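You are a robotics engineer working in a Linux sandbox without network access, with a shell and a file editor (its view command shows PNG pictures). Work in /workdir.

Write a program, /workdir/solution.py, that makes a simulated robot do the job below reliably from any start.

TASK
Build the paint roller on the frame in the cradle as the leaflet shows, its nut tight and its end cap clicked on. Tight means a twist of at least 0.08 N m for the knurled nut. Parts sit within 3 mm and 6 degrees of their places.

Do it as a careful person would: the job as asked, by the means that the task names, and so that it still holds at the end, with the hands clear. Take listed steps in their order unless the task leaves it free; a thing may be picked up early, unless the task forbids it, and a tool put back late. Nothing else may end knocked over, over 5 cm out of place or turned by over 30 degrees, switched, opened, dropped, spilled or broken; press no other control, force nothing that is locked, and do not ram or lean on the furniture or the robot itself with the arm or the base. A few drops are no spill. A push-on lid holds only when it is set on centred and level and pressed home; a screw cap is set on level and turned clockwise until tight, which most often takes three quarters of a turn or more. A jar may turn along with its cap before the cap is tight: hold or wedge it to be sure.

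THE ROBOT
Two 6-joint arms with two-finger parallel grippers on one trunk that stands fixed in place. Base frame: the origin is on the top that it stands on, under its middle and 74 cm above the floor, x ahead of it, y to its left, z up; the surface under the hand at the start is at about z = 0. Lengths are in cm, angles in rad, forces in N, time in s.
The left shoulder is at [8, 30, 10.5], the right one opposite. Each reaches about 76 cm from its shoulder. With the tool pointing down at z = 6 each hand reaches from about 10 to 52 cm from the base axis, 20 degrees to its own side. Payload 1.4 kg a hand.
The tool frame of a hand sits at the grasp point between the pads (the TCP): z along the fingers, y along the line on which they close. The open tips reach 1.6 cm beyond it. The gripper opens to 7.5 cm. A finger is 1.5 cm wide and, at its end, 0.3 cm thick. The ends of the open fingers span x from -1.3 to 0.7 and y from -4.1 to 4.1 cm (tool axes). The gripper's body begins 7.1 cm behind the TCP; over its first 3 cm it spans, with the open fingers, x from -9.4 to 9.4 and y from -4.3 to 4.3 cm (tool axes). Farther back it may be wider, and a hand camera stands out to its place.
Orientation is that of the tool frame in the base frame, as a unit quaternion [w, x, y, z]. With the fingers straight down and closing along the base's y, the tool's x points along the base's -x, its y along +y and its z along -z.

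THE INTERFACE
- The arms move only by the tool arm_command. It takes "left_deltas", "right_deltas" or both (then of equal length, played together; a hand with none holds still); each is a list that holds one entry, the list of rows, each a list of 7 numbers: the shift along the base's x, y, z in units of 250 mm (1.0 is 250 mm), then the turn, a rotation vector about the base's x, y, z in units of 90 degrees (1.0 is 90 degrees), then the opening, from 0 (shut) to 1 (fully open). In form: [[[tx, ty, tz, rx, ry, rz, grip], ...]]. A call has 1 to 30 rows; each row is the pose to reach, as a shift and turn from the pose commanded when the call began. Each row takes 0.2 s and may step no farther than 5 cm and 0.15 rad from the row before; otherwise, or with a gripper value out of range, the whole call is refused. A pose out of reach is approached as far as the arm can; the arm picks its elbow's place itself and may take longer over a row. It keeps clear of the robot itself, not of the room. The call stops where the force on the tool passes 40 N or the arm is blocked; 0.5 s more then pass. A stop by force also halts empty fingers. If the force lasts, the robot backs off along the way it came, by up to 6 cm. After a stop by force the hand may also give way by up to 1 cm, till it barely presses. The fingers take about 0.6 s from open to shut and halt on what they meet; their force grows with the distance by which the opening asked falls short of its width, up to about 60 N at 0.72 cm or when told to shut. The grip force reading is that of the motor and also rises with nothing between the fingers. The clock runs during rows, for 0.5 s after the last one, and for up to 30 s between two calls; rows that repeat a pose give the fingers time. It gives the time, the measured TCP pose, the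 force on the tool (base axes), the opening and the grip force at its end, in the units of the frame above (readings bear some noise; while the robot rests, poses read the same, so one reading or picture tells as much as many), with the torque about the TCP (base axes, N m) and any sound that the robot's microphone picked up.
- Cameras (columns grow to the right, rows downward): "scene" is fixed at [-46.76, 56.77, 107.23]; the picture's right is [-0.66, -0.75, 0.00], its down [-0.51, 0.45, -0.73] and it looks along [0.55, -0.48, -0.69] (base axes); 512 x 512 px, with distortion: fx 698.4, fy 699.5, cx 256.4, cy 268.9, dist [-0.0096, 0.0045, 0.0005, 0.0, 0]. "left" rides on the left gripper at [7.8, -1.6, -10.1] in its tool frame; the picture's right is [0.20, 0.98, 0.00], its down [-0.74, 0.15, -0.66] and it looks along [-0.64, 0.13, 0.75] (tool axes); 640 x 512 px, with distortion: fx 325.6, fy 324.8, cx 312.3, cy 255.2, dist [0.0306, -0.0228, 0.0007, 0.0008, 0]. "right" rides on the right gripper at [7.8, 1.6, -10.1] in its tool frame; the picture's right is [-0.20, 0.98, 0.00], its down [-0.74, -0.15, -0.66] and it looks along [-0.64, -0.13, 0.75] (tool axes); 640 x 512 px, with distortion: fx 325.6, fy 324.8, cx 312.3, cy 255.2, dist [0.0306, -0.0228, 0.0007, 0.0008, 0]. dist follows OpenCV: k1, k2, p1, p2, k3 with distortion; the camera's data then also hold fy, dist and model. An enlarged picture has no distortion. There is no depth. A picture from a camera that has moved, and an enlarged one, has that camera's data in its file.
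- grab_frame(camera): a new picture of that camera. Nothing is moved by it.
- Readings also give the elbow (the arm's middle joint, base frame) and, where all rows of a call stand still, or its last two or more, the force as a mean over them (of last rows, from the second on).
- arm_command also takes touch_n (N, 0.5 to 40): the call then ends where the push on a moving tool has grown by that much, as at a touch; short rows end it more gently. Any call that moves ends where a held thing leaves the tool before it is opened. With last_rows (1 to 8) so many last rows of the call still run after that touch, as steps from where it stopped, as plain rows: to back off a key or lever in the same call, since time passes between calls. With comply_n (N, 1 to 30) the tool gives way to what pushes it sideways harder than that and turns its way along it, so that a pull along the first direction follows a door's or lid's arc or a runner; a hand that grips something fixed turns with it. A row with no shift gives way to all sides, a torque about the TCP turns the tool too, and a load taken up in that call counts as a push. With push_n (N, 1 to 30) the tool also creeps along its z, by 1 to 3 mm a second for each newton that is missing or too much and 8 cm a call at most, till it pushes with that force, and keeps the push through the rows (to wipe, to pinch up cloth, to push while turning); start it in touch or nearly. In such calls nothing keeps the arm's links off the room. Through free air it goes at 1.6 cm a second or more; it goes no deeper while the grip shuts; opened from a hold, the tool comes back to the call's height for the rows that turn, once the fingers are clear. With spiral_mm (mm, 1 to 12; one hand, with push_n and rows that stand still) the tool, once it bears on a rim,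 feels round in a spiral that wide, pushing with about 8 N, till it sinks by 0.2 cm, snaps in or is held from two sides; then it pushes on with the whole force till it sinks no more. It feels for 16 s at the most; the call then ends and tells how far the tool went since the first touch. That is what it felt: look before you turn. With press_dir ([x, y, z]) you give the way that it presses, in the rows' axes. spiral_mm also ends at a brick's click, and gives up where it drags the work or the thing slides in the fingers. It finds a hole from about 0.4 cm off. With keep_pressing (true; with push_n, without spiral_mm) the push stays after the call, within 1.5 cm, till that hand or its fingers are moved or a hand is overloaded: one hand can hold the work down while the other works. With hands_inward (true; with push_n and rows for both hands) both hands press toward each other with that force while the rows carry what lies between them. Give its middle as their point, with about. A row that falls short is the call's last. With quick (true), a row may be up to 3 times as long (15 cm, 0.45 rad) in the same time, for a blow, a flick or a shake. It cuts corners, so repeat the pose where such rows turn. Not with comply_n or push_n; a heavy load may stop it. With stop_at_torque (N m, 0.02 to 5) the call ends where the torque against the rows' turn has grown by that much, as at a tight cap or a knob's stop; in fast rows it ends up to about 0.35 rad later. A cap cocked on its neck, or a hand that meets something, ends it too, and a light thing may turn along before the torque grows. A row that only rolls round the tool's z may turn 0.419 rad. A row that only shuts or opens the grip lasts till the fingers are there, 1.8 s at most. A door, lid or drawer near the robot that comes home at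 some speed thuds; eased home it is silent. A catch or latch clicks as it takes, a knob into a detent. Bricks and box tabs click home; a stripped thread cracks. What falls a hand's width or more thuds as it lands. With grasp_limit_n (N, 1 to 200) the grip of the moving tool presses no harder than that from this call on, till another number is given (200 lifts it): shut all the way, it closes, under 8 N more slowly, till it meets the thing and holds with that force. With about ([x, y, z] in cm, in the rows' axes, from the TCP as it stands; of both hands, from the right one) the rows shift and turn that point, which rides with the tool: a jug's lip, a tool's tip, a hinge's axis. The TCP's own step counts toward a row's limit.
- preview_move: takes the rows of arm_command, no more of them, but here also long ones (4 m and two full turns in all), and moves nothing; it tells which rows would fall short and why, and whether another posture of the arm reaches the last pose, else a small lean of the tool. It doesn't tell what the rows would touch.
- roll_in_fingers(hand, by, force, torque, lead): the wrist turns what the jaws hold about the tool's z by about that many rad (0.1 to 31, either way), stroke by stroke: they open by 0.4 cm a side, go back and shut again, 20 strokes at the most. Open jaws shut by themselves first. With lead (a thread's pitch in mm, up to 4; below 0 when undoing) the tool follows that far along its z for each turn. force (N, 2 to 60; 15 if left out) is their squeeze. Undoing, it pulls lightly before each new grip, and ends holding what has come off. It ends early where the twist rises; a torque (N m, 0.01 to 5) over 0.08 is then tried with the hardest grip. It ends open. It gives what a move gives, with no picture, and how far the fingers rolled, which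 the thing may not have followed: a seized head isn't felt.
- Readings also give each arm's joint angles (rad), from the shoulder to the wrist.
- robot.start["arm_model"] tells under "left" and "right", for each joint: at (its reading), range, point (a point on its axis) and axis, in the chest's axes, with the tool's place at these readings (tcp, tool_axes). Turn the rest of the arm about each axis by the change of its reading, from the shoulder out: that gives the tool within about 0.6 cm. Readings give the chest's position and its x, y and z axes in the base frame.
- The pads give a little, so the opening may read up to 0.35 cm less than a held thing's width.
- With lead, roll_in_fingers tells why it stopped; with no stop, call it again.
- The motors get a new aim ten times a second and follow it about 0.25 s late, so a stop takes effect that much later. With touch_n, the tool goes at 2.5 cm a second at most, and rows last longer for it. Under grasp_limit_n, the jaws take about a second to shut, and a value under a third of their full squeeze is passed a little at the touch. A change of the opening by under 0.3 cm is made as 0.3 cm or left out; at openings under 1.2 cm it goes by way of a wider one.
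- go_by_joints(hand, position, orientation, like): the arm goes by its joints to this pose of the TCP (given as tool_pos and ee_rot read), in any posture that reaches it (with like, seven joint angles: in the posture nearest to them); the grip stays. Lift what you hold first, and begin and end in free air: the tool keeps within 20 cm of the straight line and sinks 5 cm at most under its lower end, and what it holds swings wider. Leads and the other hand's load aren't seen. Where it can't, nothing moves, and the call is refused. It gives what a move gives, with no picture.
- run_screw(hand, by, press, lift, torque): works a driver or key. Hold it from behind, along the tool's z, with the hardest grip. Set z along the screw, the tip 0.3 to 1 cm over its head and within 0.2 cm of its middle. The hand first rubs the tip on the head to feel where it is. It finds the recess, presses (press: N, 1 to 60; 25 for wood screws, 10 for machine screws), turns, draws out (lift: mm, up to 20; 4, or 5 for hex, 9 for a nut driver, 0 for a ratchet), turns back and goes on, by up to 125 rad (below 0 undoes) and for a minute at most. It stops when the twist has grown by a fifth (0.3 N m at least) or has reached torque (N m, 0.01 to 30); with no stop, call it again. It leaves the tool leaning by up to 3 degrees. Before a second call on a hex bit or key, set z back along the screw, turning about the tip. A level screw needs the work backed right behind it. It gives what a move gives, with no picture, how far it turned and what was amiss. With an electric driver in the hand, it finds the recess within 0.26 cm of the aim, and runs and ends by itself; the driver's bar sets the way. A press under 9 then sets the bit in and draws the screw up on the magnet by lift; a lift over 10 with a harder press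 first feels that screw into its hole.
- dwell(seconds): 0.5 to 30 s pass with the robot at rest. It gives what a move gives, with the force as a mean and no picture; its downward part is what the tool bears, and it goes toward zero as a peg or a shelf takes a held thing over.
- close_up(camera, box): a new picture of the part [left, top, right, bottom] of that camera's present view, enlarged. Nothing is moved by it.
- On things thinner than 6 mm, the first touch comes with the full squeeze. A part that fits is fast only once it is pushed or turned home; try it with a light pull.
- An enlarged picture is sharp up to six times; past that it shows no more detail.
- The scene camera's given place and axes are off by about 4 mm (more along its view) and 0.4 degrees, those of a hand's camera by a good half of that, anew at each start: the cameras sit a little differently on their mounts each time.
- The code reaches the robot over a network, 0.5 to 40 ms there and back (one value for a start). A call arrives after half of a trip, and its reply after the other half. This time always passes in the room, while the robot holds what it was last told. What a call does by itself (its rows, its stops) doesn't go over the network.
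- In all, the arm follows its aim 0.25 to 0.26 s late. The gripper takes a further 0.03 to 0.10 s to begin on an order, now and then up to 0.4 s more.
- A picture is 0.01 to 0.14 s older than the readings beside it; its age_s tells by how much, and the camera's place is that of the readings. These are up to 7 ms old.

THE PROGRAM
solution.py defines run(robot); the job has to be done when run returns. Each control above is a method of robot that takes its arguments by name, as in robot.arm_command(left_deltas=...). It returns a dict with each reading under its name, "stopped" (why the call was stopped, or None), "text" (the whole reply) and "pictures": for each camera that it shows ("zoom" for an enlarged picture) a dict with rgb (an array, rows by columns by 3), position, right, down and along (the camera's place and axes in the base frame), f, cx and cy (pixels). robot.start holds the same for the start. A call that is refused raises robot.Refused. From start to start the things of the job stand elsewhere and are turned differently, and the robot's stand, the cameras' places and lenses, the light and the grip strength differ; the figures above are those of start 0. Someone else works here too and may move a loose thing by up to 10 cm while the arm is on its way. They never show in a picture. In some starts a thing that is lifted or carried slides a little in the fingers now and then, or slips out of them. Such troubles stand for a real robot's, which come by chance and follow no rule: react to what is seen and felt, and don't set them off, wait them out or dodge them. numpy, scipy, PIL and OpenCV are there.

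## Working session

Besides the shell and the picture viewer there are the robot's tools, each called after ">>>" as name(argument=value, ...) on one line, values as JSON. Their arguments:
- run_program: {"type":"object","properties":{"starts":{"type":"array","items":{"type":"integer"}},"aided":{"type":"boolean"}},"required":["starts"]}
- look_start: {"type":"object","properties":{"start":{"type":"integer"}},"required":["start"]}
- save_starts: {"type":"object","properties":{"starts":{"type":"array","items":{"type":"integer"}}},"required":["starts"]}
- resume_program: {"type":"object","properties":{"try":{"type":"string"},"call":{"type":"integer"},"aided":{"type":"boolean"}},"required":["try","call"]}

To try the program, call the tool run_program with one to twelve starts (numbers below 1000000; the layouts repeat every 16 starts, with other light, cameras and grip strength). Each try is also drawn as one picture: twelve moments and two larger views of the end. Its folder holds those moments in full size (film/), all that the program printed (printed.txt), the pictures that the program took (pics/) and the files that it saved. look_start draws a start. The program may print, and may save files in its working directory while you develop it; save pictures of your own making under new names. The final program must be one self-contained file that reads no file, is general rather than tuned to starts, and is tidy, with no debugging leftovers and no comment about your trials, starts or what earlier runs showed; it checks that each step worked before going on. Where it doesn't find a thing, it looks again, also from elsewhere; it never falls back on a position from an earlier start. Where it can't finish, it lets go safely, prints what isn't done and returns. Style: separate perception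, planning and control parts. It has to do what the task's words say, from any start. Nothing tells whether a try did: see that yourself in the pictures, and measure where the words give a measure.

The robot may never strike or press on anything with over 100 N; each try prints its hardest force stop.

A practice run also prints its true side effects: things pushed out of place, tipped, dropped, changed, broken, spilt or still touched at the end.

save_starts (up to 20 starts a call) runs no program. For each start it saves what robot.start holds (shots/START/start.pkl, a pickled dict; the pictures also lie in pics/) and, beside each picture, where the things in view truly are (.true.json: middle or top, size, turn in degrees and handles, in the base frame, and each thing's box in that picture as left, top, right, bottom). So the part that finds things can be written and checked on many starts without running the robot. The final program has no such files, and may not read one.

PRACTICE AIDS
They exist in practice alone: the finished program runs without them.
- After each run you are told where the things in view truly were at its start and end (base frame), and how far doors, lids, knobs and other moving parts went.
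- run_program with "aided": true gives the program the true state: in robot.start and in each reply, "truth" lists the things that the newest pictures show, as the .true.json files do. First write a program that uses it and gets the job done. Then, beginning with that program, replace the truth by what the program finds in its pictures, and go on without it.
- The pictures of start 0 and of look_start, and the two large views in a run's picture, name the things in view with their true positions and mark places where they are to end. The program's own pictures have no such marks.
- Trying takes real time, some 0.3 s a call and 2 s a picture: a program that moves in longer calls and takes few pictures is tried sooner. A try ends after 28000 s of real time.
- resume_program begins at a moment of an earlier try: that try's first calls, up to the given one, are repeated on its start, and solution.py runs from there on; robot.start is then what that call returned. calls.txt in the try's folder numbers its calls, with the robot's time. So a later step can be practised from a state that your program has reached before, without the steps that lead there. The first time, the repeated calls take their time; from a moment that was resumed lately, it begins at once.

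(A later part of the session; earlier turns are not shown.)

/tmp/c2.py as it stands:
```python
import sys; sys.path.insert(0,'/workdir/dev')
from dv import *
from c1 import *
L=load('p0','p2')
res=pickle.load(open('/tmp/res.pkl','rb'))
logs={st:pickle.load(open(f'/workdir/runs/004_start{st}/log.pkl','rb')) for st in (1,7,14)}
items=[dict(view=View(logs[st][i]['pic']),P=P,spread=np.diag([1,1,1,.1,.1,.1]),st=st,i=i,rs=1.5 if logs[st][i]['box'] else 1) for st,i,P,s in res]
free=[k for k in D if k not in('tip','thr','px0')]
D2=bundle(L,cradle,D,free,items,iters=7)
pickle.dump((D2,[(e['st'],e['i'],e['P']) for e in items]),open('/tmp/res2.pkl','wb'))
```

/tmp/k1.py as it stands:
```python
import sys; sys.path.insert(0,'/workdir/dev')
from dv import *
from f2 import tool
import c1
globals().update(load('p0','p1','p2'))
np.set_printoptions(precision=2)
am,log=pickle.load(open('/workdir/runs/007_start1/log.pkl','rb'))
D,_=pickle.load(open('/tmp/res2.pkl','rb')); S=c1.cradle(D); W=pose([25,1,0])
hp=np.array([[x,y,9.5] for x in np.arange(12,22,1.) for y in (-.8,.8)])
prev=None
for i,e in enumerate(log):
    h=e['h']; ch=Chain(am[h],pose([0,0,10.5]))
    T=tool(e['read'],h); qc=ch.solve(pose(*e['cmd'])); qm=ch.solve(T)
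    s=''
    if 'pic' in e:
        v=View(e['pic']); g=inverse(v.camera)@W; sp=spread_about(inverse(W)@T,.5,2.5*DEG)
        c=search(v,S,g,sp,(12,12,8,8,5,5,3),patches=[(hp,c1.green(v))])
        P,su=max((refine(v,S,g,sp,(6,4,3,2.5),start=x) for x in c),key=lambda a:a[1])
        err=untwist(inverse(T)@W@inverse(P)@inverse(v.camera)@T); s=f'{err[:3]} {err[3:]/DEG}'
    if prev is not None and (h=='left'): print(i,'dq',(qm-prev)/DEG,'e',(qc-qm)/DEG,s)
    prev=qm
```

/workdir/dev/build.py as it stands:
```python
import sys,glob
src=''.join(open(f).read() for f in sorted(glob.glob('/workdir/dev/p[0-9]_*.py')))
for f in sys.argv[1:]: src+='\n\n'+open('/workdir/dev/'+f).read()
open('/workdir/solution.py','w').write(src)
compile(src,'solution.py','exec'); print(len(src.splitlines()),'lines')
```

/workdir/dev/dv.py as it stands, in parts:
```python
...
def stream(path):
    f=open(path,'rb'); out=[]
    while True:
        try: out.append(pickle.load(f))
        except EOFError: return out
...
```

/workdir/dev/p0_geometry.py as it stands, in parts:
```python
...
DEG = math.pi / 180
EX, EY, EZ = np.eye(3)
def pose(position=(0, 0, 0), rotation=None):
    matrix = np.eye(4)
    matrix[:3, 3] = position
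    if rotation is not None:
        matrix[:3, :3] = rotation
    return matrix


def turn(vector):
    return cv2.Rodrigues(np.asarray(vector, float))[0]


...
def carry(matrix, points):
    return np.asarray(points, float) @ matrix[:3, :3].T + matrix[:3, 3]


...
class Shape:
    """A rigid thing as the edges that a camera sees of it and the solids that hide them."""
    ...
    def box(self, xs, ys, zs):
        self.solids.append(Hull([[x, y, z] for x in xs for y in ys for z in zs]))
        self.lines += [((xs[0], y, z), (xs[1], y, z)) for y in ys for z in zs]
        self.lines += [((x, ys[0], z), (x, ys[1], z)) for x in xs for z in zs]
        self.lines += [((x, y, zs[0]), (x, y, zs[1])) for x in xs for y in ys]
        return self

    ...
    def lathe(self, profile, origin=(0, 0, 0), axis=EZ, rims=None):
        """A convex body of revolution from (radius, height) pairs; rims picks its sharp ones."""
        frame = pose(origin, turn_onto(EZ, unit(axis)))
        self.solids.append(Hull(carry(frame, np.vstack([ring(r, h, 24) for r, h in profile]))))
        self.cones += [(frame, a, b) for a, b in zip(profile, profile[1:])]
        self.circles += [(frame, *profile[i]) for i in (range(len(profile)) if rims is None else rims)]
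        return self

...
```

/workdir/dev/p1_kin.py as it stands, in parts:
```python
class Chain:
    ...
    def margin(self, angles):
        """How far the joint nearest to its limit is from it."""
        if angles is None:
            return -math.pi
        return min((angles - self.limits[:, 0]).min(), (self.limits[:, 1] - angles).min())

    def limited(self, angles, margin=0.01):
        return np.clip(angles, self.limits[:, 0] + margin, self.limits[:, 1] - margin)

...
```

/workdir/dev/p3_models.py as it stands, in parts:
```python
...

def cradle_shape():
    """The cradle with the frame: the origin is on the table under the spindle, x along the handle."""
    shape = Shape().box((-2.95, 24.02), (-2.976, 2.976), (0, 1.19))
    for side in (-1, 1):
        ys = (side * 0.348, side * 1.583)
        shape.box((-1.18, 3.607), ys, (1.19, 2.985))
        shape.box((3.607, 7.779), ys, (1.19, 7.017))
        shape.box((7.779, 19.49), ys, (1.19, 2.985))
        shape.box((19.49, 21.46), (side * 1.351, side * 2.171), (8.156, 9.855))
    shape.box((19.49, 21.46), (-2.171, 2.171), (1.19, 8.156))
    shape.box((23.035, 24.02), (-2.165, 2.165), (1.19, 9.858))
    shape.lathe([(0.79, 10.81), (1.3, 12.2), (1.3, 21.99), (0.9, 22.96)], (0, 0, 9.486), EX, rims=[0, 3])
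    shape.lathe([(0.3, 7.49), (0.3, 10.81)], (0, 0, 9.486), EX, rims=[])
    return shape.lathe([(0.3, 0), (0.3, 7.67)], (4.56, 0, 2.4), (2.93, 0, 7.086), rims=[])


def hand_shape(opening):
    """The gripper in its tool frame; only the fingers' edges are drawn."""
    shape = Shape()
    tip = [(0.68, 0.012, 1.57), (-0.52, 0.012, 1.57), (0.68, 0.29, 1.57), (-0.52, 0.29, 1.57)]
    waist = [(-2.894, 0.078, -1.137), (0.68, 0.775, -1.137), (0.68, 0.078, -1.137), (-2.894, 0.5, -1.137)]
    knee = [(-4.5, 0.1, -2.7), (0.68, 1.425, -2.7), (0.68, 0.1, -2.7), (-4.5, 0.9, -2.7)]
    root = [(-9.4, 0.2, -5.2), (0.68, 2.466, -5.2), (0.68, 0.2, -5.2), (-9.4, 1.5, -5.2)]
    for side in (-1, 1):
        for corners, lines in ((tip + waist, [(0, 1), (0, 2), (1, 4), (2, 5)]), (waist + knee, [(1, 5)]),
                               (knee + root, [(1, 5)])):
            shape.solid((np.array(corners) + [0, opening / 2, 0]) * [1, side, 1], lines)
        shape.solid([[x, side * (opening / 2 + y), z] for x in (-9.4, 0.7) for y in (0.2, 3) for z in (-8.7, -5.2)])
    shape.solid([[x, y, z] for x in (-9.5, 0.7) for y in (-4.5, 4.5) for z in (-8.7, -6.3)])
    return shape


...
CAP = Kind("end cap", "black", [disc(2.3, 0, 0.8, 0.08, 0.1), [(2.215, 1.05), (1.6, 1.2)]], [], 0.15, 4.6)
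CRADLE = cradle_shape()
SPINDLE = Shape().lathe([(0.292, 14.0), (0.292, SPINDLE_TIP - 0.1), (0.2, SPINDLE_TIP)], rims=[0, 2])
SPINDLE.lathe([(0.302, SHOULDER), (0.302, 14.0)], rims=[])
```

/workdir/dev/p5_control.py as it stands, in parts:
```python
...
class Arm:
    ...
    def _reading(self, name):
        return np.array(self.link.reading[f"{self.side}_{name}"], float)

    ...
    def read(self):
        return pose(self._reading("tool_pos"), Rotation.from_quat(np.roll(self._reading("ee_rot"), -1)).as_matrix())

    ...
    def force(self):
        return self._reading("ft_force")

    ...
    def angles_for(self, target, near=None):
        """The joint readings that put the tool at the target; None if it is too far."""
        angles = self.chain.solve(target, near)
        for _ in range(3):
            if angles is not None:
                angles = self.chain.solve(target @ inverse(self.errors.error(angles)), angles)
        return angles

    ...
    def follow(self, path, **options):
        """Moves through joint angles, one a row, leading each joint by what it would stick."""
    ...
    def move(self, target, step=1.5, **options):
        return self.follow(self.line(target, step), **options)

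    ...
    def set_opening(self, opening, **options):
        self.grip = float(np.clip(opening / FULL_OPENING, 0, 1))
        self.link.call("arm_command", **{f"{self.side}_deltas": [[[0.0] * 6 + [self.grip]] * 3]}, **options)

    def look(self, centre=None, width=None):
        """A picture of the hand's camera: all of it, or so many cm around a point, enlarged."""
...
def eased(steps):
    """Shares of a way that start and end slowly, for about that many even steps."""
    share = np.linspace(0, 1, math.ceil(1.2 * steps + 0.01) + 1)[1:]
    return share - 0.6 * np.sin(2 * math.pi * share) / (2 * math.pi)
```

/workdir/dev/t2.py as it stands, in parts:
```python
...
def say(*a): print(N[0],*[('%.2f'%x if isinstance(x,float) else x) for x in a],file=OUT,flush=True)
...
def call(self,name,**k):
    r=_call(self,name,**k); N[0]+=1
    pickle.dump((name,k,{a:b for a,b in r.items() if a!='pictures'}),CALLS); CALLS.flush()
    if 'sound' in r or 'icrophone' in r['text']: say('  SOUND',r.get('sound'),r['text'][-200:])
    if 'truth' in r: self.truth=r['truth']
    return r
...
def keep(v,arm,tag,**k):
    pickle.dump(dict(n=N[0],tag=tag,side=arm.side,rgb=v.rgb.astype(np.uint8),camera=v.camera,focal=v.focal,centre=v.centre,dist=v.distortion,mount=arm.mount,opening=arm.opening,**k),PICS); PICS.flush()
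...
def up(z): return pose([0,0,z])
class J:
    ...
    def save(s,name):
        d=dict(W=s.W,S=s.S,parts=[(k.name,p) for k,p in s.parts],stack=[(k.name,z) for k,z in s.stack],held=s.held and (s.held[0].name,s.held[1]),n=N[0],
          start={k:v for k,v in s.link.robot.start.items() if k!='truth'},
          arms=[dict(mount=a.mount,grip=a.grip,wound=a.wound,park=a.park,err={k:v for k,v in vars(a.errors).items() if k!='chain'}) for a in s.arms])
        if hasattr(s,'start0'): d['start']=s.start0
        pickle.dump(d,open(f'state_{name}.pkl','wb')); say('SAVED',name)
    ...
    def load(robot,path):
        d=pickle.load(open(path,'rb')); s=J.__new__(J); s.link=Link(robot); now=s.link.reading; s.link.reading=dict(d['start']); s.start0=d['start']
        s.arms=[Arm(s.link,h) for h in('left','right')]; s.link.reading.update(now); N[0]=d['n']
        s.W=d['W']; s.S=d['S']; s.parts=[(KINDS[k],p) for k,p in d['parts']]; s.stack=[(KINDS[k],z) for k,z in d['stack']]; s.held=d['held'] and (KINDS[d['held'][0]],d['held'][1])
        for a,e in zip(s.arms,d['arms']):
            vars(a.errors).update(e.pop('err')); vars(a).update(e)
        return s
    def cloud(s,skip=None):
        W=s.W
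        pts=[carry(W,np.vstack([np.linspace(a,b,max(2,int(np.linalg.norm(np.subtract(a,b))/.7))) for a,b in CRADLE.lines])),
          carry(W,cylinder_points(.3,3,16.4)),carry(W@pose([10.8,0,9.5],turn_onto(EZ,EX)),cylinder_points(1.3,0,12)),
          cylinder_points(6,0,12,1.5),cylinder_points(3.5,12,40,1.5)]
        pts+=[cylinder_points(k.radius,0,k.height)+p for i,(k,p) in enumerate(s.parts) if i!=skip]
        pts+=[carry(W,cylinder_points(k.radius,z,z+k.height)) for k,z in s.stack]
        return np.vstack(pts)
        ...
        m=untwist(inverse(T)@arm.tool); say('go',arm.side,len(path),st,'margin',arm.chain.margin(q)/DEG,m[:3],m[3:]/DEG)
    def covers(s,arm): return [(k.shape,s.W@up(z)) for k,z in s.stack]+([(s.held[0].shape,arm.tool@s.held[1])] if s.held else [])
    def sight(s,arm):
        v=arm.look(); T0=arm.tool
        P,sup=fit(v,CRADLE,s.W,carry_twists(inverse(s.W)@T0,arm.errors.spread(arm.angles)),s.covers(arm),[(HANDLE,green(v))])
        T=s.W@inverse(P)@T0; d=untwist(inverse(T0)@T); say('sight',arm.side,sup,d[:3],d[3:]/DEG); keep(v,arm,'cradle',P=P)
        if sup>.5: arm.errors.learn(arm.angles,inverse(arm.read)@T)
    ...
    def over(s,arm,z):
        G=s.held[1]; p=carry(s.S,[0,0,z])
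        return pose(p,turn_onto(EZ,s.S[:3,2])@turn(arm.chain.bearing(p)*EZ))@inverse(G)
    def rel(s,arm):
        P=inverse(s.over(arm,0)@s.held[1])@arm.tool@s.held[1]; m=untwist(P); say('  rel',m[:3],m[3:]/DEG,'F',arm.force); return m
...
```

View /workdir/start0/pics/000_scene.png

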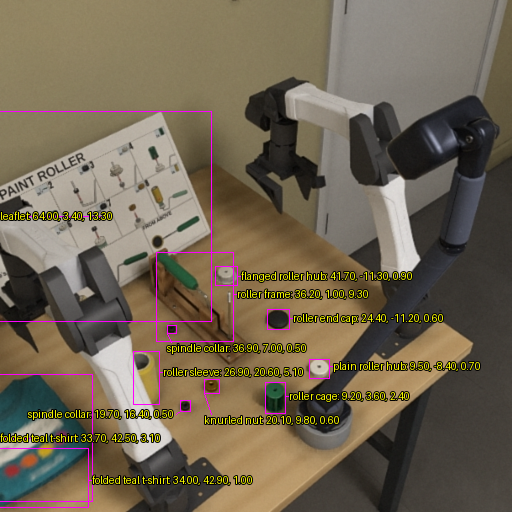

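View /workdir/runs/012_start7/film.png

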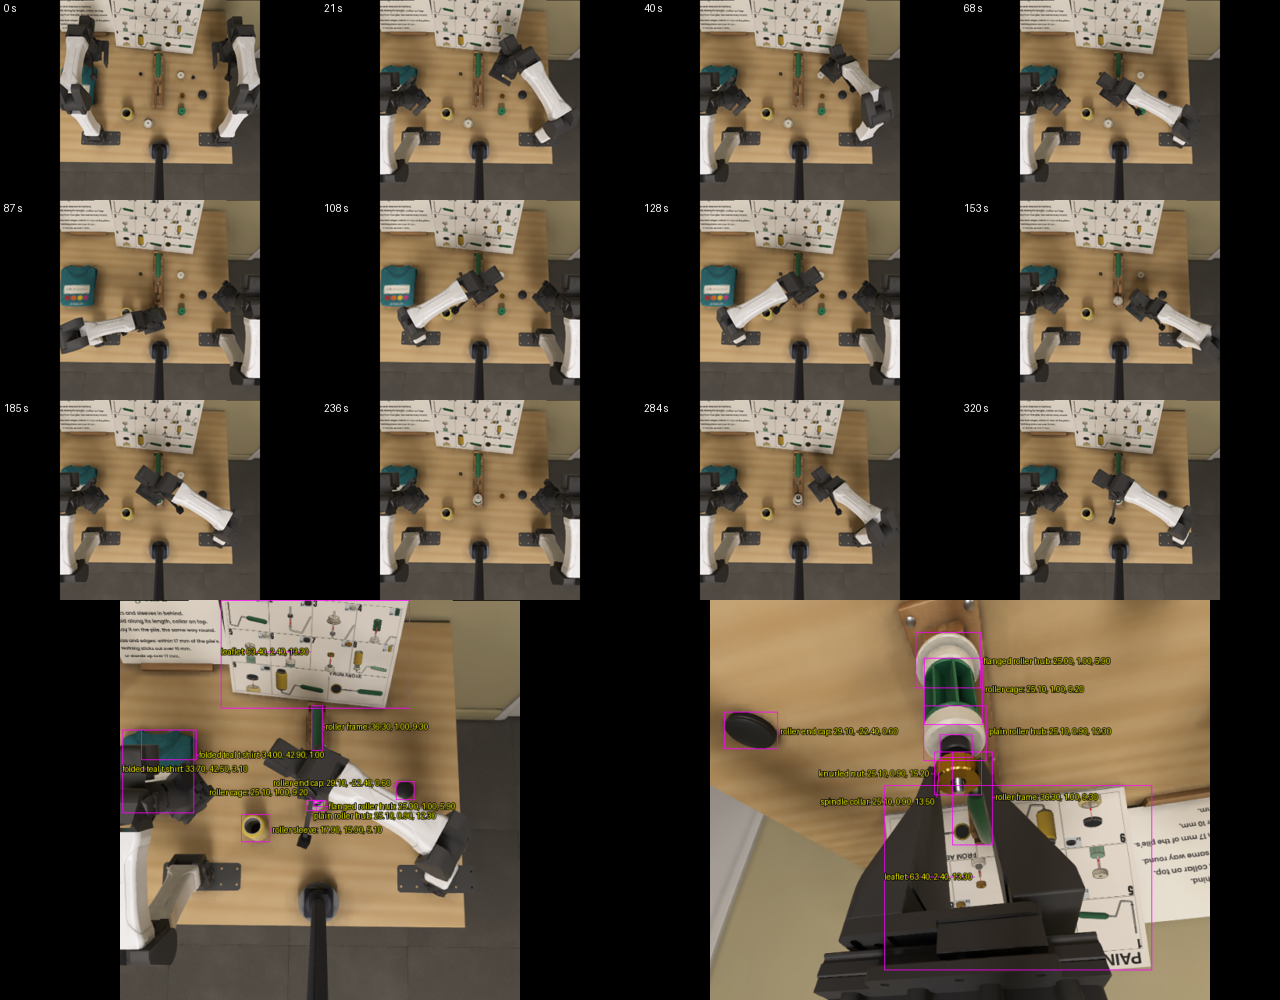

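```bash
cd /workdir; ls runs/002_start1/pics runs/003_start0/pics | head -60; python3 - <<'E'
import re
s=open('dev/p3_models.py').read()
a=s.index('def cradle_shape'); b=s.index('def hand_shape')
s=s[:a]+'''def cradle_shape():
    """The cradle: the origin is on the table under the spindle, x along the frame's handle."""
    shape = Shape().box((-3.0, 24.1), (-2.98, 2.98), (0, 1.19))
    for side in (-1, 1):
        ys = (side * 0.345, side * 1.58)
        shape.box((-1.21, 3.6), ys, (1.19, 2.98))
        shape.box((3.6, 7.77), ys, (1.19, 6.99))
        shape.box((7.77, 19.53), ys, (1.19, 2.98))
        shape.box((19.53, 21.5), (side * 1.355, side * 2.18), (8.155, 9.86))
    shape.box((19.53, 21.5), (-2.18, 2.18), (1.19, 8.155))
    return shape.box((23.09, 24.08), (-2.175, 2.175), (1.19, 9.87))


def frame_shape():
    """The frame's handle and its wire, in the cradle's axes."""
    shape = Shape().lathe([(0.79, 10.81), (1.3, 12.2), (1.3, 21.99), (0.9, 22.96)], (0, 0, 9.486), EX, rims=[0, 3])
    shape.lathe([(0.3, 7.49), (0.3, 10.81)], (0, 0, 9.486), EX, rims=[])
    return shape.lathe([(0.3, 0), (0.3, 7.67)], (4.56, 0, 2.4), (2.93, 0, 7.086), rims=[])


'''+s[b:]
s=s.replace('CRADLE = cradle_shape()\n','CRADLE = cradle_shape()\nFRAME = frame_shape()\n')
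open('dev/p3_models.py','w').write(s)
E
cat dev/c2.py; cat dev/k1.py
```

```text
runs/002_start1/pics:
000_left.json
000_left.png
000_right.json
000_right.png
000_scene.json
000_scene.png
001_zoom.json
001_zoom.png
002_zoom.json
002_zoom.png
003_zoom.json
003_zoom.png
004_zoom.json
004_zoom.png
005_zoom.json
005_zoom.png
006_zoom.json
006_zoom.png
007_zoom.json
007_zoom.png
008_zoom.json
008_zoom.png
009_zoom.json
009_zoom.png
010_zoom.json
010_zoom.png

runs/003_start0/pics:
000_left.json
000_left.png
000_right.json
000_right.png
000_scene.json
000_scene.png
010_scene.json
010_scene.png
011_left.json
011_left.png
012_right.json
012_right.png
048_left.json
048_left.png
050_left.json
050_left.png
053_left.json
053_left.png
054_right.json
054_right.png
import sys; sys.path.insert(0,'/workdir/dev')
from dv import *
L=load('p0','p1','p2','p3'); globals().update(L)
NAMES={'spindle collar':COLLAR,'flanged roller hub':FLANGED_HUB,'roller cage':CAGE,'plain roller hub':PLAIN_HUB,'knurled nut':NUT,'roller sleeve':SLEEVE,'roller end cap':CAP}
D=dict(px0=-2.95,px1=24.02,py=2.976,pz=1.19,rx0=-1.18,ry=1.583,sy=0.348,rz=2.985,cx0=3.607,cx1=7.779,cz=7.017,ox0=19.49,ox1=21.46,oy=2.171,oz=8.156,ey=1.351,ez=9.855,tx0=23.035,tx1=24.02,tz=9.858,ty=2.165,y0=0.,z0=0.)
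def build(D,arg):
    g=type('G',(),D); s=Shape(); Y=lambda a,b:(a+g.y0,b+g.y0)
    s.box((g.px0,g.px1),Y(-g.py,g.py),(g.z0,g.pz))
    for k in (-1,1):
        s.box((g.rx0,g.cx0),Y(k*g.sy,k*g.ry),(g.pz,g.rz)); s.box((g.cx0,g.cx1),Y(k*g.sy,k*g.ry),(g.pz,g.cz))
        s.box((g.cx1,g.ox0),Y(k*g.sy,k*g.ry),(g.pz,g.rz)); s.box((g.ox0,g.ox1),Y(k*g.ey,k*g.oy),(g.oz,g.ez))
    s.box((g.ox0,g.ox1),Y(-g.oy,g.oy),(g.pz,g.oz)); s.box((g.tx0,g.tx1),Y(-g.ty,g.ty),(g.pz,g.tz))
    s.solids+=CRADLE.solids[-3:]
    for name,x,y in arg:
        k=NAMES[name].shape; T=pose([x,y,0]); key=(name,x,y)
        if key not in HC: HC[key]=[Hull(carry(T,h.corners)) for h in k.solids]
        s.solids+=HC[key]; s.cones+=[(T@f,a,b) for f,a,b in k.cones]; s.circles+=[(T@f,a,b) for f,a,b in k.circles]
    return s
HC={}
def arg(truth): return tuple((t['name'],round(t['centre'][0]-25,2),round(t['centre'][1]-1,2)) for t in truth if t['name'] in NAMES and t['tilt']==0 and abs(t['foot_top_z'][0])<.06)
W=pose([25,1,0]); items=[]
res={(a,b):P for a,b,P,s in pickle.load(open('/tmp/res.pkl','rb'))}
for st in (1,7,14):
    log=pickle.load(open(f'/workdir/runs/004_start{st}/log.pkl','rb')); A=arg(log[0]['truth'] or log[1]['truth'])
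    for i,e in enumerate(log):
        if (st,i) in res and not e['box']:
            v=View(e['pic']); q=e['read'][e['cam']+'_ee_rot']; T=pose(e['read'][e['cam']+'_tool_pos'],Rotation.from_quat(np.roll(q,-1)).as_matrix())
            v.covers=[(hand_shape(7.5),inverse(v.camera)@T)]
            items.append(dict(view=v,P=res[st,i],arg=A,tag=(st,i),T=T))
c=stream('runs/011_start7/calls.pkl'); last=None
for e in stream('runs/011_start7/views.pkl'):
    if e['tag']=='cradle' and (last is None or np.linalg.norm(e['camera'][:3,3]-last)>2.5):
        last=e['camera'][:3,3]; v=mkview(L,e); tr=c[e['n']-1][2]['truth']
        cov=[(NAMES[t['name']].shape,inverse(v.camera)@pose([*t['centre'][:2],t['foot_top_z'][0]])) for t in tr if t['name'] in NAMES and t['foot_top_z'][0]>1]
        items.append(dict(view=v,P=inverse(v.camera)@e['P'],arg=arg(tr),covers=cov,tag=(11,e['n']),T=e['camera']@inverse(e['mount'])))
print(len(items))
for e in items: e['spread']=spread_about(inverse(W)@e['T'],1.,3*DEG); e['P0']=e['P']
D=bundle(L,build,D,list(D),items,iters=7,reach=(3,3,2.5,2.5,2,2,2))
for e in items: print(e['tag'],inverse(e['P'])[:3,3]-inverse(e['P0'])[:3,3],end=' ; ')
pickle.dump((D,[(e['tag'],e['P']) for e in items]),open('/tmp/res3.pkl','wb'))
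sheet([overlay(e['view'],[(Outline(e['view'],build(D,e['arg']),e['P'],e.get('covers',())).drawn(e['P'])[0],(0,255,255))],2.5,(100,0,640,330))[::-1,::-1] for e in (items[2],items[-3])],'/tmp/a.png',2)
import sys; sys.path.insert(0,'/workdir/dev')
from dv import *
L=load('p0','p1','p2','p3'); globals().update(L)
def mkview(e):
    v=View(dict(rgb=e['rgb'],right=e['camera'][:3,0],down=e['camera'][:3,1],along=e['camera'][:3,2],position=e['camera'][:3,3],f=e['focal'][0],fy=e['focal'][1],cx=e['centre'][0],cy=e['centre'][1],dist=e['dist']))
    if 'mount' in e: v.covers=[(hand_shape(e['opening']),inverse(e['mount']))]
    return v
def G(D): return type('G',(),D)
def disc(D):
    g=G(D); return Shape().lathe([(g.r,g.b),(g.r,g.h-g.c),(g.r-g.e,g.h)]).circle(g.i,g.h)
def flanged(D):
    g=G(D); return Shape().lathe([(g.R,g.b),(g.R,g.H-g.C),(g.R-g.E,g.H)]).lathe([(g.r,g.H),(g.r,g.h-g.c),(g.r-g.e,g.h)]).circle(g.i,g.h)
def cage(D):
    g=G(D); return Shape().lathe([(g.r,g.b),(g.r,g.t)],rims=[0]).lathe([(g.q,g.t),(g.q,g.h-g.T)],rims=[]).lathe([(g.r,g.h-g.T),(g.r,g.h-g.c),(g.r-g.e,g.h)]).circle(g.i,g.h)
def sleeve(D):
    g=G(D); return Shape().lathe([(g.r,g.b),(g.r,g.h-g.c),(g.r-g.e,g.h)],rims=[0,1]).circle(g.i,g.h).circle(g.j,g.h)
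def cap(D):
    g=G(D); return Shape().lathe([(g.r,g.b),(g.r,g.H),(g.r-g.E,g.H+g.E)],rims=[0,1]).lathe([(g.q,g.h-g.c),(g.q-g.e,g.h)],rims=[0])
M={'collar':(disc,dict(r=.9,h=.9,b=0,c=.08,e=.08,i=.42),'b c e i'),
 'plain hub':(disc,dict(r=1.85,h=1.4,b=0,c=.2,e=.2,i=.42),'b c e i'),
 'nut':(disc,dict(r=1.23,h=1.1,b=0,c=.1,e=.1,i=.42),'b c e i'),
 'flanged hub':(flanged,dict(R=2.4,H=.4,C=.08,E=.08,r=1.85,h=1.8,b=0,c=.2,e=.2,i=.42),'H C E r b c e i'),
 'cage':(cage,dict(r=1.8,h=4.8,b=0,t=.3,T=.3,q=1.75,c=.1,e=.1,i=.42),'b T q c e i'),
 'sleeve':(sleeve,dict(r=2.8,h=10.2,b=.5,c=.5,e=.5,i=2.1,j=1.95),'c i j'),
 'end cap':(cap,dict(r=2.3,b=0,H=.6,E=.1,q=2.25,h=1.2,c=.3,e=.6),'b H q c')}
if __name__=='__main__':
  log=[e for f in sys.argv[1:] for e in pickle.load(open(f,'rb'))[2:]]; ims=[]
  for name,(b,D,free) in M.items():
    items=[]; S=b(D)
    for e in log:
        if e['tag']!=name: continue
        v=mkview(e); g=inverse(v.camera)@pose(e['foot']); sp=spread_about(np.eye(4),(.3,.3,.1),(.2*DEG,.2*DEG,0))
        P,s=max((refine(v,S,g,sp,(12,8,6,4),start=x) for x in search(v,S,g,sp,(24,16,12,8,8,5))),key=lambda a:a[1])
        items.append(dict(view=v,P=P,guess=g,spread=sp,rs=2))
    print(name); D=bundle(L,b,D,free.split(),items,iters=8,reach=(5,4,3,3,2.5,2),verbose=False)
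    for e in items:
        o=Outline(e['view'],b(D),e['P']); print('  ',untwist(inverse(e['guess'])@e['P'])[:3],round(o.support(e['P'],1.5),2))
    ims.append(overlay(e['view'],[(o.drawn(e['P'])[0],(0,255,255))],1)[::-1,::-1])
  sheet(ims,'/tmp/a.png',4)
```

```bash
cd /workdir; cat dev/mont.py; python3 dev/mont.py /tmp/a.png 4 0.6 runs/002_start1/pics/00[1-9]_zoom.png runs/002_start1/pics/010_zoom.png
```

```text
import sys
from PIL import Image, ImageDraw
def mont(files,out,cols=3,size=None):
    ims=[Image.open(f).convert('RGB') for f in files]
    if size: ims=[i.resize((int(i.width*size),int(i.height*size)),Image.LANCZOS) for i in ims]
    w=max(i.width for i in ims); h=max(i.height for i in ims)
    rows=(len(ims)+cols-1)//cols
    m=Image.new('RGB',(w*min(cols,len(ims)),h*rows))
    for k,i in enumerate(ims):
        ImageDraw.Draw(i).text((3,3),'/'.join(files[k].split('/')[-3:]).replace('/pics',''),fill=(255,0,255))
        m.paste(i,((k%cols)*w,(k//cols)*h))
    m.save(out)
if __name__=='__main__':
    mont(sys.argv[4:],sys.argv[1],int(sys.argv[2]),float(sys.argv[3]))
```

View /tmp/a.png

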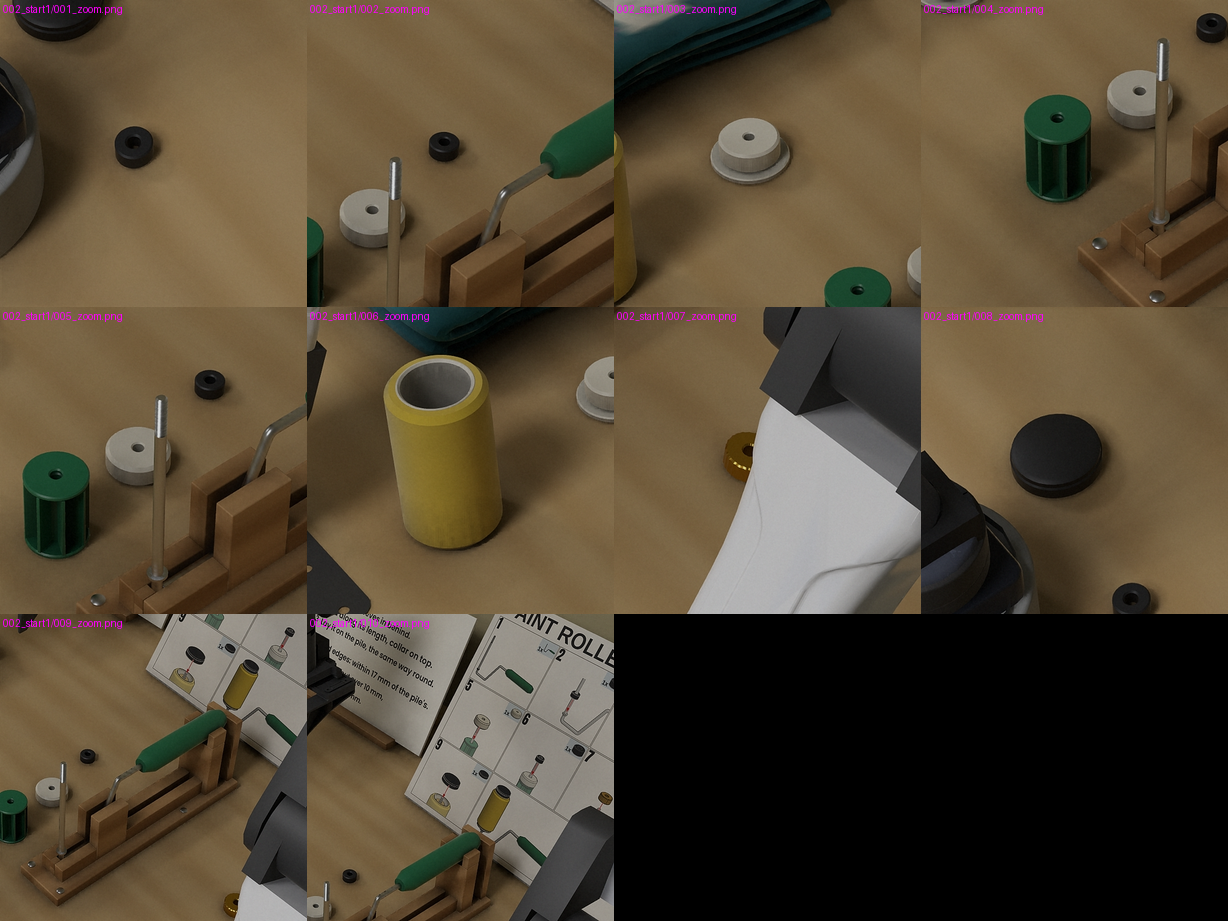

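```bash
cd /workdir; python3 - <<'E'
s=open('dev/t2.py').read()
s=s.replace("def covers(s,arm): return [(k.shape,s.W@up(z))","def covers(s,arm): return [(FRAME,s.W)]+[(k.shape,s.W@up(z))")
s=s.replace("for a,b in CRADLE.lines])),","for a,b in CRADLE.lines])),")
open('dev/t2.py','w').write(s)
E
cat > dev/r.py <<'E'
def tn(j): return [(t['centre'],t['yaw'],t['tilt']) for t in j.link.truth if 'nut' in t['name'] or 'frame' in t['name'] or ('collar' in t['name'] and t['centre'][2]>10)]
def arc(arm,T,p,a0,a1,dz=0,step=.1):
    path=[arm.angles]
    for sh in eased(abs(a1-a0)/step):
        path.append(arm.angles_for(up(dz*sh)@pose(p)@pose((0,0,0),turn((a0+(a1-a0)*sh)*EZ))@pose(-p)@T,path[-1]))
    say('   margin',min(arm.chain.margin(q) for q in path)/DEG)
    return [arm.chain.limited(q) for q in path[1:]]
def run(robot):
    j=J.load(robot,'/workdir/runs/012_start7/state_set.pkl'); arm=j.arms[1]; o=j.arms[0]
    S=carry(j.S,[0,0,15])
    j.sight(arm); j.rel(arm)
    for i in range(4):
        arm.move(up(-.25)@arm.tool); j.sight(arm); m=j.rel(arm); say(tn(j))
        if arm.force[2]>6: break
    keep(o.look(S,7),o,'x')
    z=m[2]
    T=j.over(arm,z)
    st=arm.follow(arc(arm,T,S,0,-55*DEG),stop_at_torque=.15); j.sight(arm); m=j.rel(arm); say(st,tn(j),arm._reading('moment'))
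    for i in range(8):
        arm.set_opening(3.5)
        arm.follow(arc(arm,T,S,-55*DEG,55*DEG)); j.sight(arm); j.rel(arm); say('open',tn(j))
        arm.set_opening(0,grasp_limit_n=15); say('shut',arm.opening,arm.force,arm._reading('moment'))
        st=arm.follow(arc(arm,T,S,55*DEG,-55*DEG),stop_at_torque=.15); j.sight(arm); m=j.rel(arm); say(st,tn(j),arm._reading('moment'))
        if st: break
    keep(o.look(S,7),o,'x')
E
python3 dev/build.py t2.py r.py
```

```text
955 lines
```

>>> resume_program(try="012_start7", call=237, aided=true)

```text
start 7: the program ran to its end; ended at 441 s after 57 calls; force stops 0; side effects: roller nut is still touched; picture: runs/013_start7/film.png
truly, at the start (base frame, cm): spindle collar middle [38.5, -17.6, 0.5], turned -133.0 degrees; spindle collar middle [40.1, 10.5, 0.5], turned -13.0 degrees; flanged roller hub middle [13.8, 5.9, 0.9], turned -9.0 degrees; roller cage middle [19.9, -11.2, 2.4], turned -117.0 degrees; plain roller hub middle [39.6, -10.9, 0.7], turned -58.0 degrees; roller sleeve middle [17.9, 15.9, 5.1], turned 11.0 degrees; knurled nut middle [28.2, -11.7, 0.6], turned -8.0 degrees; roller end cap middle [29.1, -22.4, 0.6], turned 113.0 degrees; folded teal t-shirt middle [33.7, 42.5, 3.1], turned -89.0 degrees; folded teal t-shirt middle [34.0, 42.9, 1.0], turned -91.0 degrees; roller frame middle [36.2, 1.0, 9.3], turned 0.0 degrees; leaflet middle [63.4, 2.4, 13.3], turned -96.0 degrees
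truly, at the end (base frame, cm): spindle collar middle [25.0, 1.0, 13.3], turned -69.0 degrees; flanged roller hub middle [25.0, 1.0, 5.8], turned 12.0 degrees; roller cage middle [25.0, 1.0, 9.1], turned -111.0 degrees; plain roller hub middle [25.0, 1.0, 12.2], turned 1.0 degrees; roller sleeve middle [17.9, 15.9, 5.1], turned 11.0 degrees; knurled nut middle [25.0, 1.0, 14.9], turned 169.0 degrees; roller end cap middle [29.1, -22.4, 0.6], turned 113.0 degrees; roller frame middle [36.3, 1.0, 9.3], turned 0.0 degrees; folded teal t-shirt middle [33.7, 42.5, 3.1], turned -89.0 degrees; folded teal t-shirt middle [34.0, 42.9, 1.0], turned -91.0 degrees; leaflet middle [63.4, 2.4, 13.3], turned -96.0 degrees
```

```bash
cd /workdir; grep -v sight runs/013_start7/out.txt | cut -c1-220; python3 - <<'E'
import sys; sys.path.insert(0,'dev')
from dv import *
c=stream('runs/013_start7/calls.pkl')
print(c[-3][2]['text'])
print([t for t in c[-1][2]['truth'] if 'nut' in t['name']])
E
```

```text
238   rel [-0.14  0.1  14.77] [-0.18  0.18 -0.28] F [2.  2.4 1.5]
240   rel [-0.16  0.11 14.72] [-0.35 -0.08 -0.32] F [2.8 2.  4. ]
240 [([24.9, 0.9, 13.3], -70.0, 1), ([24.9, 0.9, 15.1], 12.0, 1), ([36.2, 1.0, 9.3], 0.0, 1)]
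242   rel [-0.13  0.1  14.69] [-0.41 -0.36 -0.33] F [1.6 0.8 7.1]
242 [([24.9, 0.9, 13.3], -70.0, 1), ([24.9, 0.9, 15.0], 12.0, 1), ([36.2, 1.0, 9.3], 0.0, 1)]
243    margin 12.14
245   rel [ 0.13  0.24 14.71] [ -0.52  -0.27 -54.57] F [-1.7 -2.8  2.8]
245 None [([25.0, 1.0, 13.3], -70.0, 0), ([25.0, 1.0, 15.0], -42.0, 0), ([36.2, 1.0, 9.3], 0.0, 0)] [0.02 0.02 0.05]
246    margin 10.72
248   rel [ 0.06 -0.1  14.5 ] [ 0.31 -0.35 53.94] F [ 0.1  1.3 -0.5]
248 open [([25.0, 1.0, 13.3], -70.0, 0), ([25.0, 1.0, 15.0], -43.0, 0), ([36.2, 1.0, 9.3], 0.0, 0)]
249 shut 2.44 [-0.9 -0.4 -0.7] [ 0.03 -0.06 -0.03]
249    margin 10.92
251   rel [-0.    0.19 14.55] [ -0.34  -1.32 -54.42] F [-1.2 -1.5 -0.1]
251 None [([24.9, 0.9, 13.4], -70.0, 1), ([24.9, 0.9, 15.1], -152.0, 1), ([36.2, 1.0, 9.3], 0.0, 1)] [0.07 0.03 0.08]
252    margin 10.70
254   rel [ 0.21 -0.1  14.7 ] [ 0.72 -0.63 53.69] F [-1.4 -0.3 -1.4]
254 open [([24.9, 0.9, 13.3], -70.0, 1), ([24.9, 0.9, 15.0], -152.0, 1), ([36.2, 1.0, 9.3], 0.0, 1)]
255 shut 2.40 [-0.6 -0.8  0.2] [ 0.04 -0.04 -0.05]
255    margin 10.98
257   rel [ 0.08  0.19 14.62] [ -0.63  -1.16 -54.63] F [-0.7 -2.5 -1. ]
257 None [([24.9, 1.0, 13.3], -70.0, 0), ([25.0, 1.0, 15.0], 101.0, 0), ([36.2, 1.0, 9.3], 0.0, 0)] [0.02 0.04 0.05]
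258    margin 10.69
260   rel [ 0.12 -0.13 14.61] [ 0.38 -0.39 53.95] F [1.1 1.1 0.4]
260 open [([24.9, 1.0, 13.3], -70.0, 0), ([25.0, 1.0, 15.0], 100.0, 0), ([36.2, 1.0, 9.3], 0.0, 0)]
261 shut 2.38 [-0.1  0.8 -0.2] [ 0.   -0.05 -0.02]
261    margin 10.96
263   rel [ 0.01  0.16 14.53] [ -0.27  -1.17 -54.56] F [0.1 2.7 3.9]
263 None [([24.9, 0.9, 13.3], -69.0, 1), ([25.0, 0.9, 14.9], -9.0, 1), ([36.2, 1.0, 9.3], 0.0, 1)] [-0.02 -0.04  0.04]
264    margin 10.67
266   rel [ 0.09 -0.15 14.63] [ 0.16 -0.51 53.78] F [-2.4 -2.4 -1.5]
266 open [([24.9, 0.9, 13.3], -69.0, 1), ([25.0, 0.9, 14.9], -9.0, 1), ([36.2, 1.0, 9.3], 0.0, 1)]
267 shut 2.42 [-1.2 -0.9 -0.1] [ 0.   -0.06 -0.05]
267    margin 10.94
269   rel [ 0.03  0.14 14.67] [ -0.2   -1.09 -54.79] F [-1.  -1.8  0. ]
269 None [([25.0, 0.9, 13.3], -69.0, 1), ([25.0, 0.9, 14.9], -119.0, 1), ([36.3, 1.0, 9.3], 0.0, 1)] [0.03 0.02 0.08]
270    margin 10.64
272   rel [ 0.16 -0.14 14.73] [ 0.45 -0.58 53.6 ] F [-1.8 -2.9 -2. ]
272 open [([25.0, 0.9, 13.3], -69.0, 1), ([25.0, 0.9, 14.9], -119.0, 1), ([36.3, 1.0, 9.3], 0.0, 1)]
273 shut 2.36 [1.7 2.6 2.7] [-0.01  0.    0.  ]
273    margin 10.87
275   rel [ 0.02  0.14 14.69] [ -0.27  -1.06 -54.37] F [-1.2 -2.7 -1.1]
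275 None [([25.0, 0.9, 13.3], -69.0, 1), ([25.0, 0.9, 14.9], 136.0, 1), ([36.3, 1.0, 9.3], 0.0, 1)] [0.01 0.02 0.04]
276    margin 10.62
278   rel [ 0.1  -0.11 14.53] [ 0.25 -0.32 53.96] F [-1.4 -1.6 -1.2]
278 open [([25.0, 0.9, 13.3], -69.0, 1), ([25.0, 0.9, 14.9], 136.0, 1), ([36.3, 1.0, 9.3], 0.0, 1)]
279 shut 2.40 [-2.2 -2.  -0.4] [ 0.02 -0.03  0.  ]
279    margin 10.91
281   rel [ 0.07  0.17 14.58] [ -0.47  -1.05 -54.74] F [ 0.6 -0.9 -0.5]
281 None [([24.9, 0.9, 13.3], -69.0, 1), ([25.0, 1.0, 14.9], 26.0, 1), ([36.2, 1.0, 9.3], 0.0, 1)] [ 0.02 -0.01  0.05]
282    margin 10.60
284   rel [ 0.19 -0.14 14.71] [ 0.24 -0.33 53.84] F [-1.7 -1.9 -1.8]
284 open [([24.9, 0.9, 13.3], -69.0, 1), ([25.0, 1.0, 14.9], 26.0, 1), ([36.2, 1.0, 9.3], 0.0, 1)]
285 shut 2.40 [-1.  -0.5 -0.6] [-0.02 -0.02 -0.03]
285    margin 10.89
287   rel [ 0.04  0.19 14.65] [ -0.2   -1.43 -54.29] F [-2.  -2.9 -0.5]
287 None [([25.0, 0.9, 13.3], -69.0, 0), ([25.0, 1.0, 14.8], -82.0, 0), ([36.3, 1.0, 9.3], 0.0, 0)] [ 0.04 -0.01  0.05]
288    margin 10.58
290   rel [ 0.11 -0.11 14.57] [ 0.19 -0.61 54.02] F [-1.3 -1.8 -1.8]
290 open [([25.0, 0.9, 13.3], -69.0, 0), ([25.0, 1.0, 14.8], -82.0, 0), ([36.3, 1.0, 9.3], 0.0, 0)]
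291 shut 2.36 [-2.5 -3.4 -0.3] [ 0.01 -0.06 -0.01]
291    margin 10.87
293   rel [ 0.06  0.17 14.62] [ -0.16  -1.26 -54.56] F [-1.8 -2.3  0.6]
293 None [([25.0, 1.0, 13.3], -69.0, 0), ([25.0, 1.0, 14.9], 169.0, 0), ([36.3, 1.0, 9.3], 0.0, 0)] [ 0.05 -0.05  0.  ]
t: 441.0
left_tool_pos: [22.0, 26.36, 20.72]
left_ee_rot: [0.229, 0.427, 0.866, -0.122]
left_ft_force: [-0.1, -0.2, -0.3]
left_moment: [-0.02, 0.02, 0.01]
left_width: 3.76
left_grasp_force: 0.0
left_joint angles: [-0.009, -0.539, 0.0, 1.892, 1.466, 1.148, -0.853]
left_elbow: [-5.61, 29.91, 33.21]
right_tool_pos: [24.34, 1.4, 16.64]
right_ee_rot: [0.157, -0.008, 0.987, 0.032]
right_ft_force: [-1.8, -2.3, 0.6]
right_moment: [0.05, -0.05, 0.0]
right_width: 2.36
right_grasp_force: 14.7
right_joint angles: [1.051, 0.257, 0.0, 1.356, 1.312, 1.81, 1.009]
right_elbow: [10.31, -22.5, 35.99]
right joints allow a turn about the tool's z of: [0.873, -3.316]
chest position: [-0.02, 0.02, 10.5]
chest axes: [[1.0, 0.0, 0.0], [0.0, 1.0, 0.0], [0.0, 0.0, 1.0]]
[{'name': 'knurled nut', 'centre': [25.0, 1.0, 14.9], 'size': [2.5, 2.5, 1.1], 'yaw': 169.0, 'tilt': 0, 'foot_top_z': [14.3, 15.4]}]
```

```bash
cd /workdir; python3 - <<'E'
s=open('dev/r.py').read()
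a=s.index('def run')
s=s[:a]+'''def run(robot):
    j=J.load(robot,'/workdir/runs/012_start7/state_set.pkl'); arm=j.arms[1]; o=j.arms[0]; N[0]=294
    S=carry(j.S,[0,0,15]); z=14.45; A=68*DEG
    j.sight(arm); j.rel(arm)
    for i in range(22):
        arm.set_opening(3.5); T=j.over(arm,z)
        arm.follow(arc(arm,T,S,-A if i else -55*DEG,A,step=.13))
        arm.set_opening(0,grasp_limit_n=15); say('shut',arm.opening,arm.force,arm._reading('moment'))
        st=arm.follow(arc(arm,T,S,A,-A,step=.13),stop_at_torque=.15); j.link.call('grab_frame',camera='right'); m=j.rel(arm); say(st,tn(j),arm._reading('moment'))
        z=max(z-.035,13.8)
        if st:
            j.save(f'tight'); break
    keep(o.look(S,7),o,'x')
'''
open('dev/r.py','w').write(s)
E
python3 dev/build.py t2.py r.py
```

```text
950 lines
```

>>> resume_program(try="013_start7", call=294, aided=true)

```text
start 7: the program crashed; ended at 443 s after 3 calls; force stops 0; side effects: none; picture: runs/014_start7/film.png
truly, at the start (base frame, cm): spindle collar middle [38.5, -17.6, 0.5], turned -133.0 degrees; spindle collar middle [40.1, 10.5, 0.5], turned -13.0 degrees; flanged roller hub middle [13.8, 5.9, 0.9], turned -9.0 degrees; roller cage middle [19.9, -11.2, 2.4], turned -117.0 degrees; plain roller hub middle [39.6, -10.9, 0.7], turned -58.0 degrees; roller sleeve middle [17.9, 15.9, 5.1], turned 11.0 degrees; knurled nut middle [28.2, -11.7, 0.6], turned -8.0 degrees; roller end cap middle [29.1, -22.4, 0.6], turned 113.0 degrees; folded teal t-shirt middle [33.7, 42.5, 3.1], turned -89.0 degrees; folded teal t-shirt middle [34.0, 42.9, 1.0], turned -91.0 degrees; roller frame middle [36.2, 1.0, 9.3], turned 0.0 degrees; leaflet middle [63.4, 2.4, 13.3], turned -96.0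 degrees
truly, at the end (base frame, cm): spindle collar middle [25.0, 0.9, 13.3], turned -69.0 degrees; flanged roller hub middle [25.0, 1.0, 5.7], turned 12.0 degrees; roller cage middle [25.0, 1.0, 9.0], turned -111.0 degrees; plain roller hub middle [25.0, 1.0, 12.1], turned 1.0 degrees; roller sleeve middle [17.9, 15.9, 5.1], turned 11.0 degrees; knurled nut middle [25.0, 1.0, 14.8], turned 169.0 degrees; roller end cap middle [29.1, -22.4, 0.6], turned 113.0 degrees; roller frame middle [36.3, 1.0, 9.3], turned 0.0 degrees; folded teal t-shirt middle [33.7, 42.5, 3.1], turned -89.0 degrees; folded teal t-shirt middle [34.0, 42.9, 1.0], turned -91.0 degrees; leaflet middle [63.4, 2.4, 13.3], turned -96.0 degrees
Traceback (most recent call last):
  File "solution.py", line 944, in run
    arm.follow(arc(arm,T,S,-A if i else -55*DEG,A,step=.13))
    ~~~~~~~~~~^^^^^^^^^^^^^^^^^^^^^^^^^^^^^^^^^^^^^^^^^^^^^^
  File "solution.py", line 665, in follow
    reply = self.link.call("arm_command", **{f"{self.side}_deltas": [rows]}, **options)
  File "solution.py", line 799, in call
    r=_call(self,name,**k); N[0]+=1
  File "solution.py", line 539, in call
    reply = getattr(self.robot, name)(**arguments)
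Refused: row 8 steps farther than a row can; nothing moved
```

```bash
cd /workdir; grep -v sight runs/014_start7/out.txt | cut -c1-220
```

```text
295   rel [ 0.09  0.14 14.64] [ -0.27  -1.17 -55.01] F [ 0.1 -2.3 -0.2]
296    margin 7.10
```

```bash
cd /workdir; sed -i 's/step=.13/step=.1/g' dev/r.py; python3 dev/build.py t2.py r.py; ls runs | tail -3
```

```text
950 lines
012_start7
013_start7
014_start7
```

>>> resume_program(try="013_start7", call=294, aided=true)

```text
start 7: the program ran to its end; ended at 610 s after 52 calls; force stops 0; side effects: roller nut is still touched; picture: runs/015_start7/film.png
truly, at the start (base frame, cm): spindle collar middle [38.5, -17.6, 0.5], turned -133.0 degrees; spindle collar middle [40.1, 10.5, 0.5], turned -13.0 degrees; flanged roller hub middle [13.8, 5.9, 0.9], turned -9.0 degrees; roller cage middle [19.9, -11.2, 2.4], turned -117.0 degrees; plain roller hub middle [39.6, -10.9, 0.7], turned -58.0 degrees; roller sleeve middle [17.9, 15.9, 5.1], turned 11.0 degrees; knurled nut middle [28.2, -11.7, 0.6], turned -8.0 degrees; roller end cap middle [29.1, -22.4, 0.6], turned 113.0 degrees; folded teal t-shirt middle [33.7, 42.5, 3.1], turned -89.0 degrees; folded teal t-shirt middle [34.0, 42.9, 1.0], turned -91.0 degrees; roller frame middle [36.2, 1.0, 9.3], turned 0.0 degrees; leaflet middle [63.4, 2.4, 13.3], turned -96.0 degrees
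truly, at the end (base frame, cm): spindle collar middle [25.0, 1.2, 13.4], turned -69.0 degrees; flanged roller hub middle [25.1, 1.1, 5.8], turned 12.0 degrees; roller cage middle [25.0, 1.1, 9.1], turned -112.0 degrees; plain roller hub middle [25.0, 1.1, 12.2], turned 0.0 degrees; roller sleeve middle [17.9, 15.9, 5.1], turned 11.0 degrees; knurled nut middle [25.1, 1.2, 14.5], turned 11.0 degrees; roller end cap middle [29.1, -22.4, 0.6], turned 113.0 degrees; roller frame middle [36.3, 1.0, 9.3], turned 0.0 degrees; folded teal t-shirt middle [33.7, 42.5, 3.1], turned -89.0 degrees; folded teal t-shirt middle [34.0, 42.9, 1.0], turned -91.0 degrees; leaflet middle [63.4, 2.4, 13.3], turned -96.0 degrees
```

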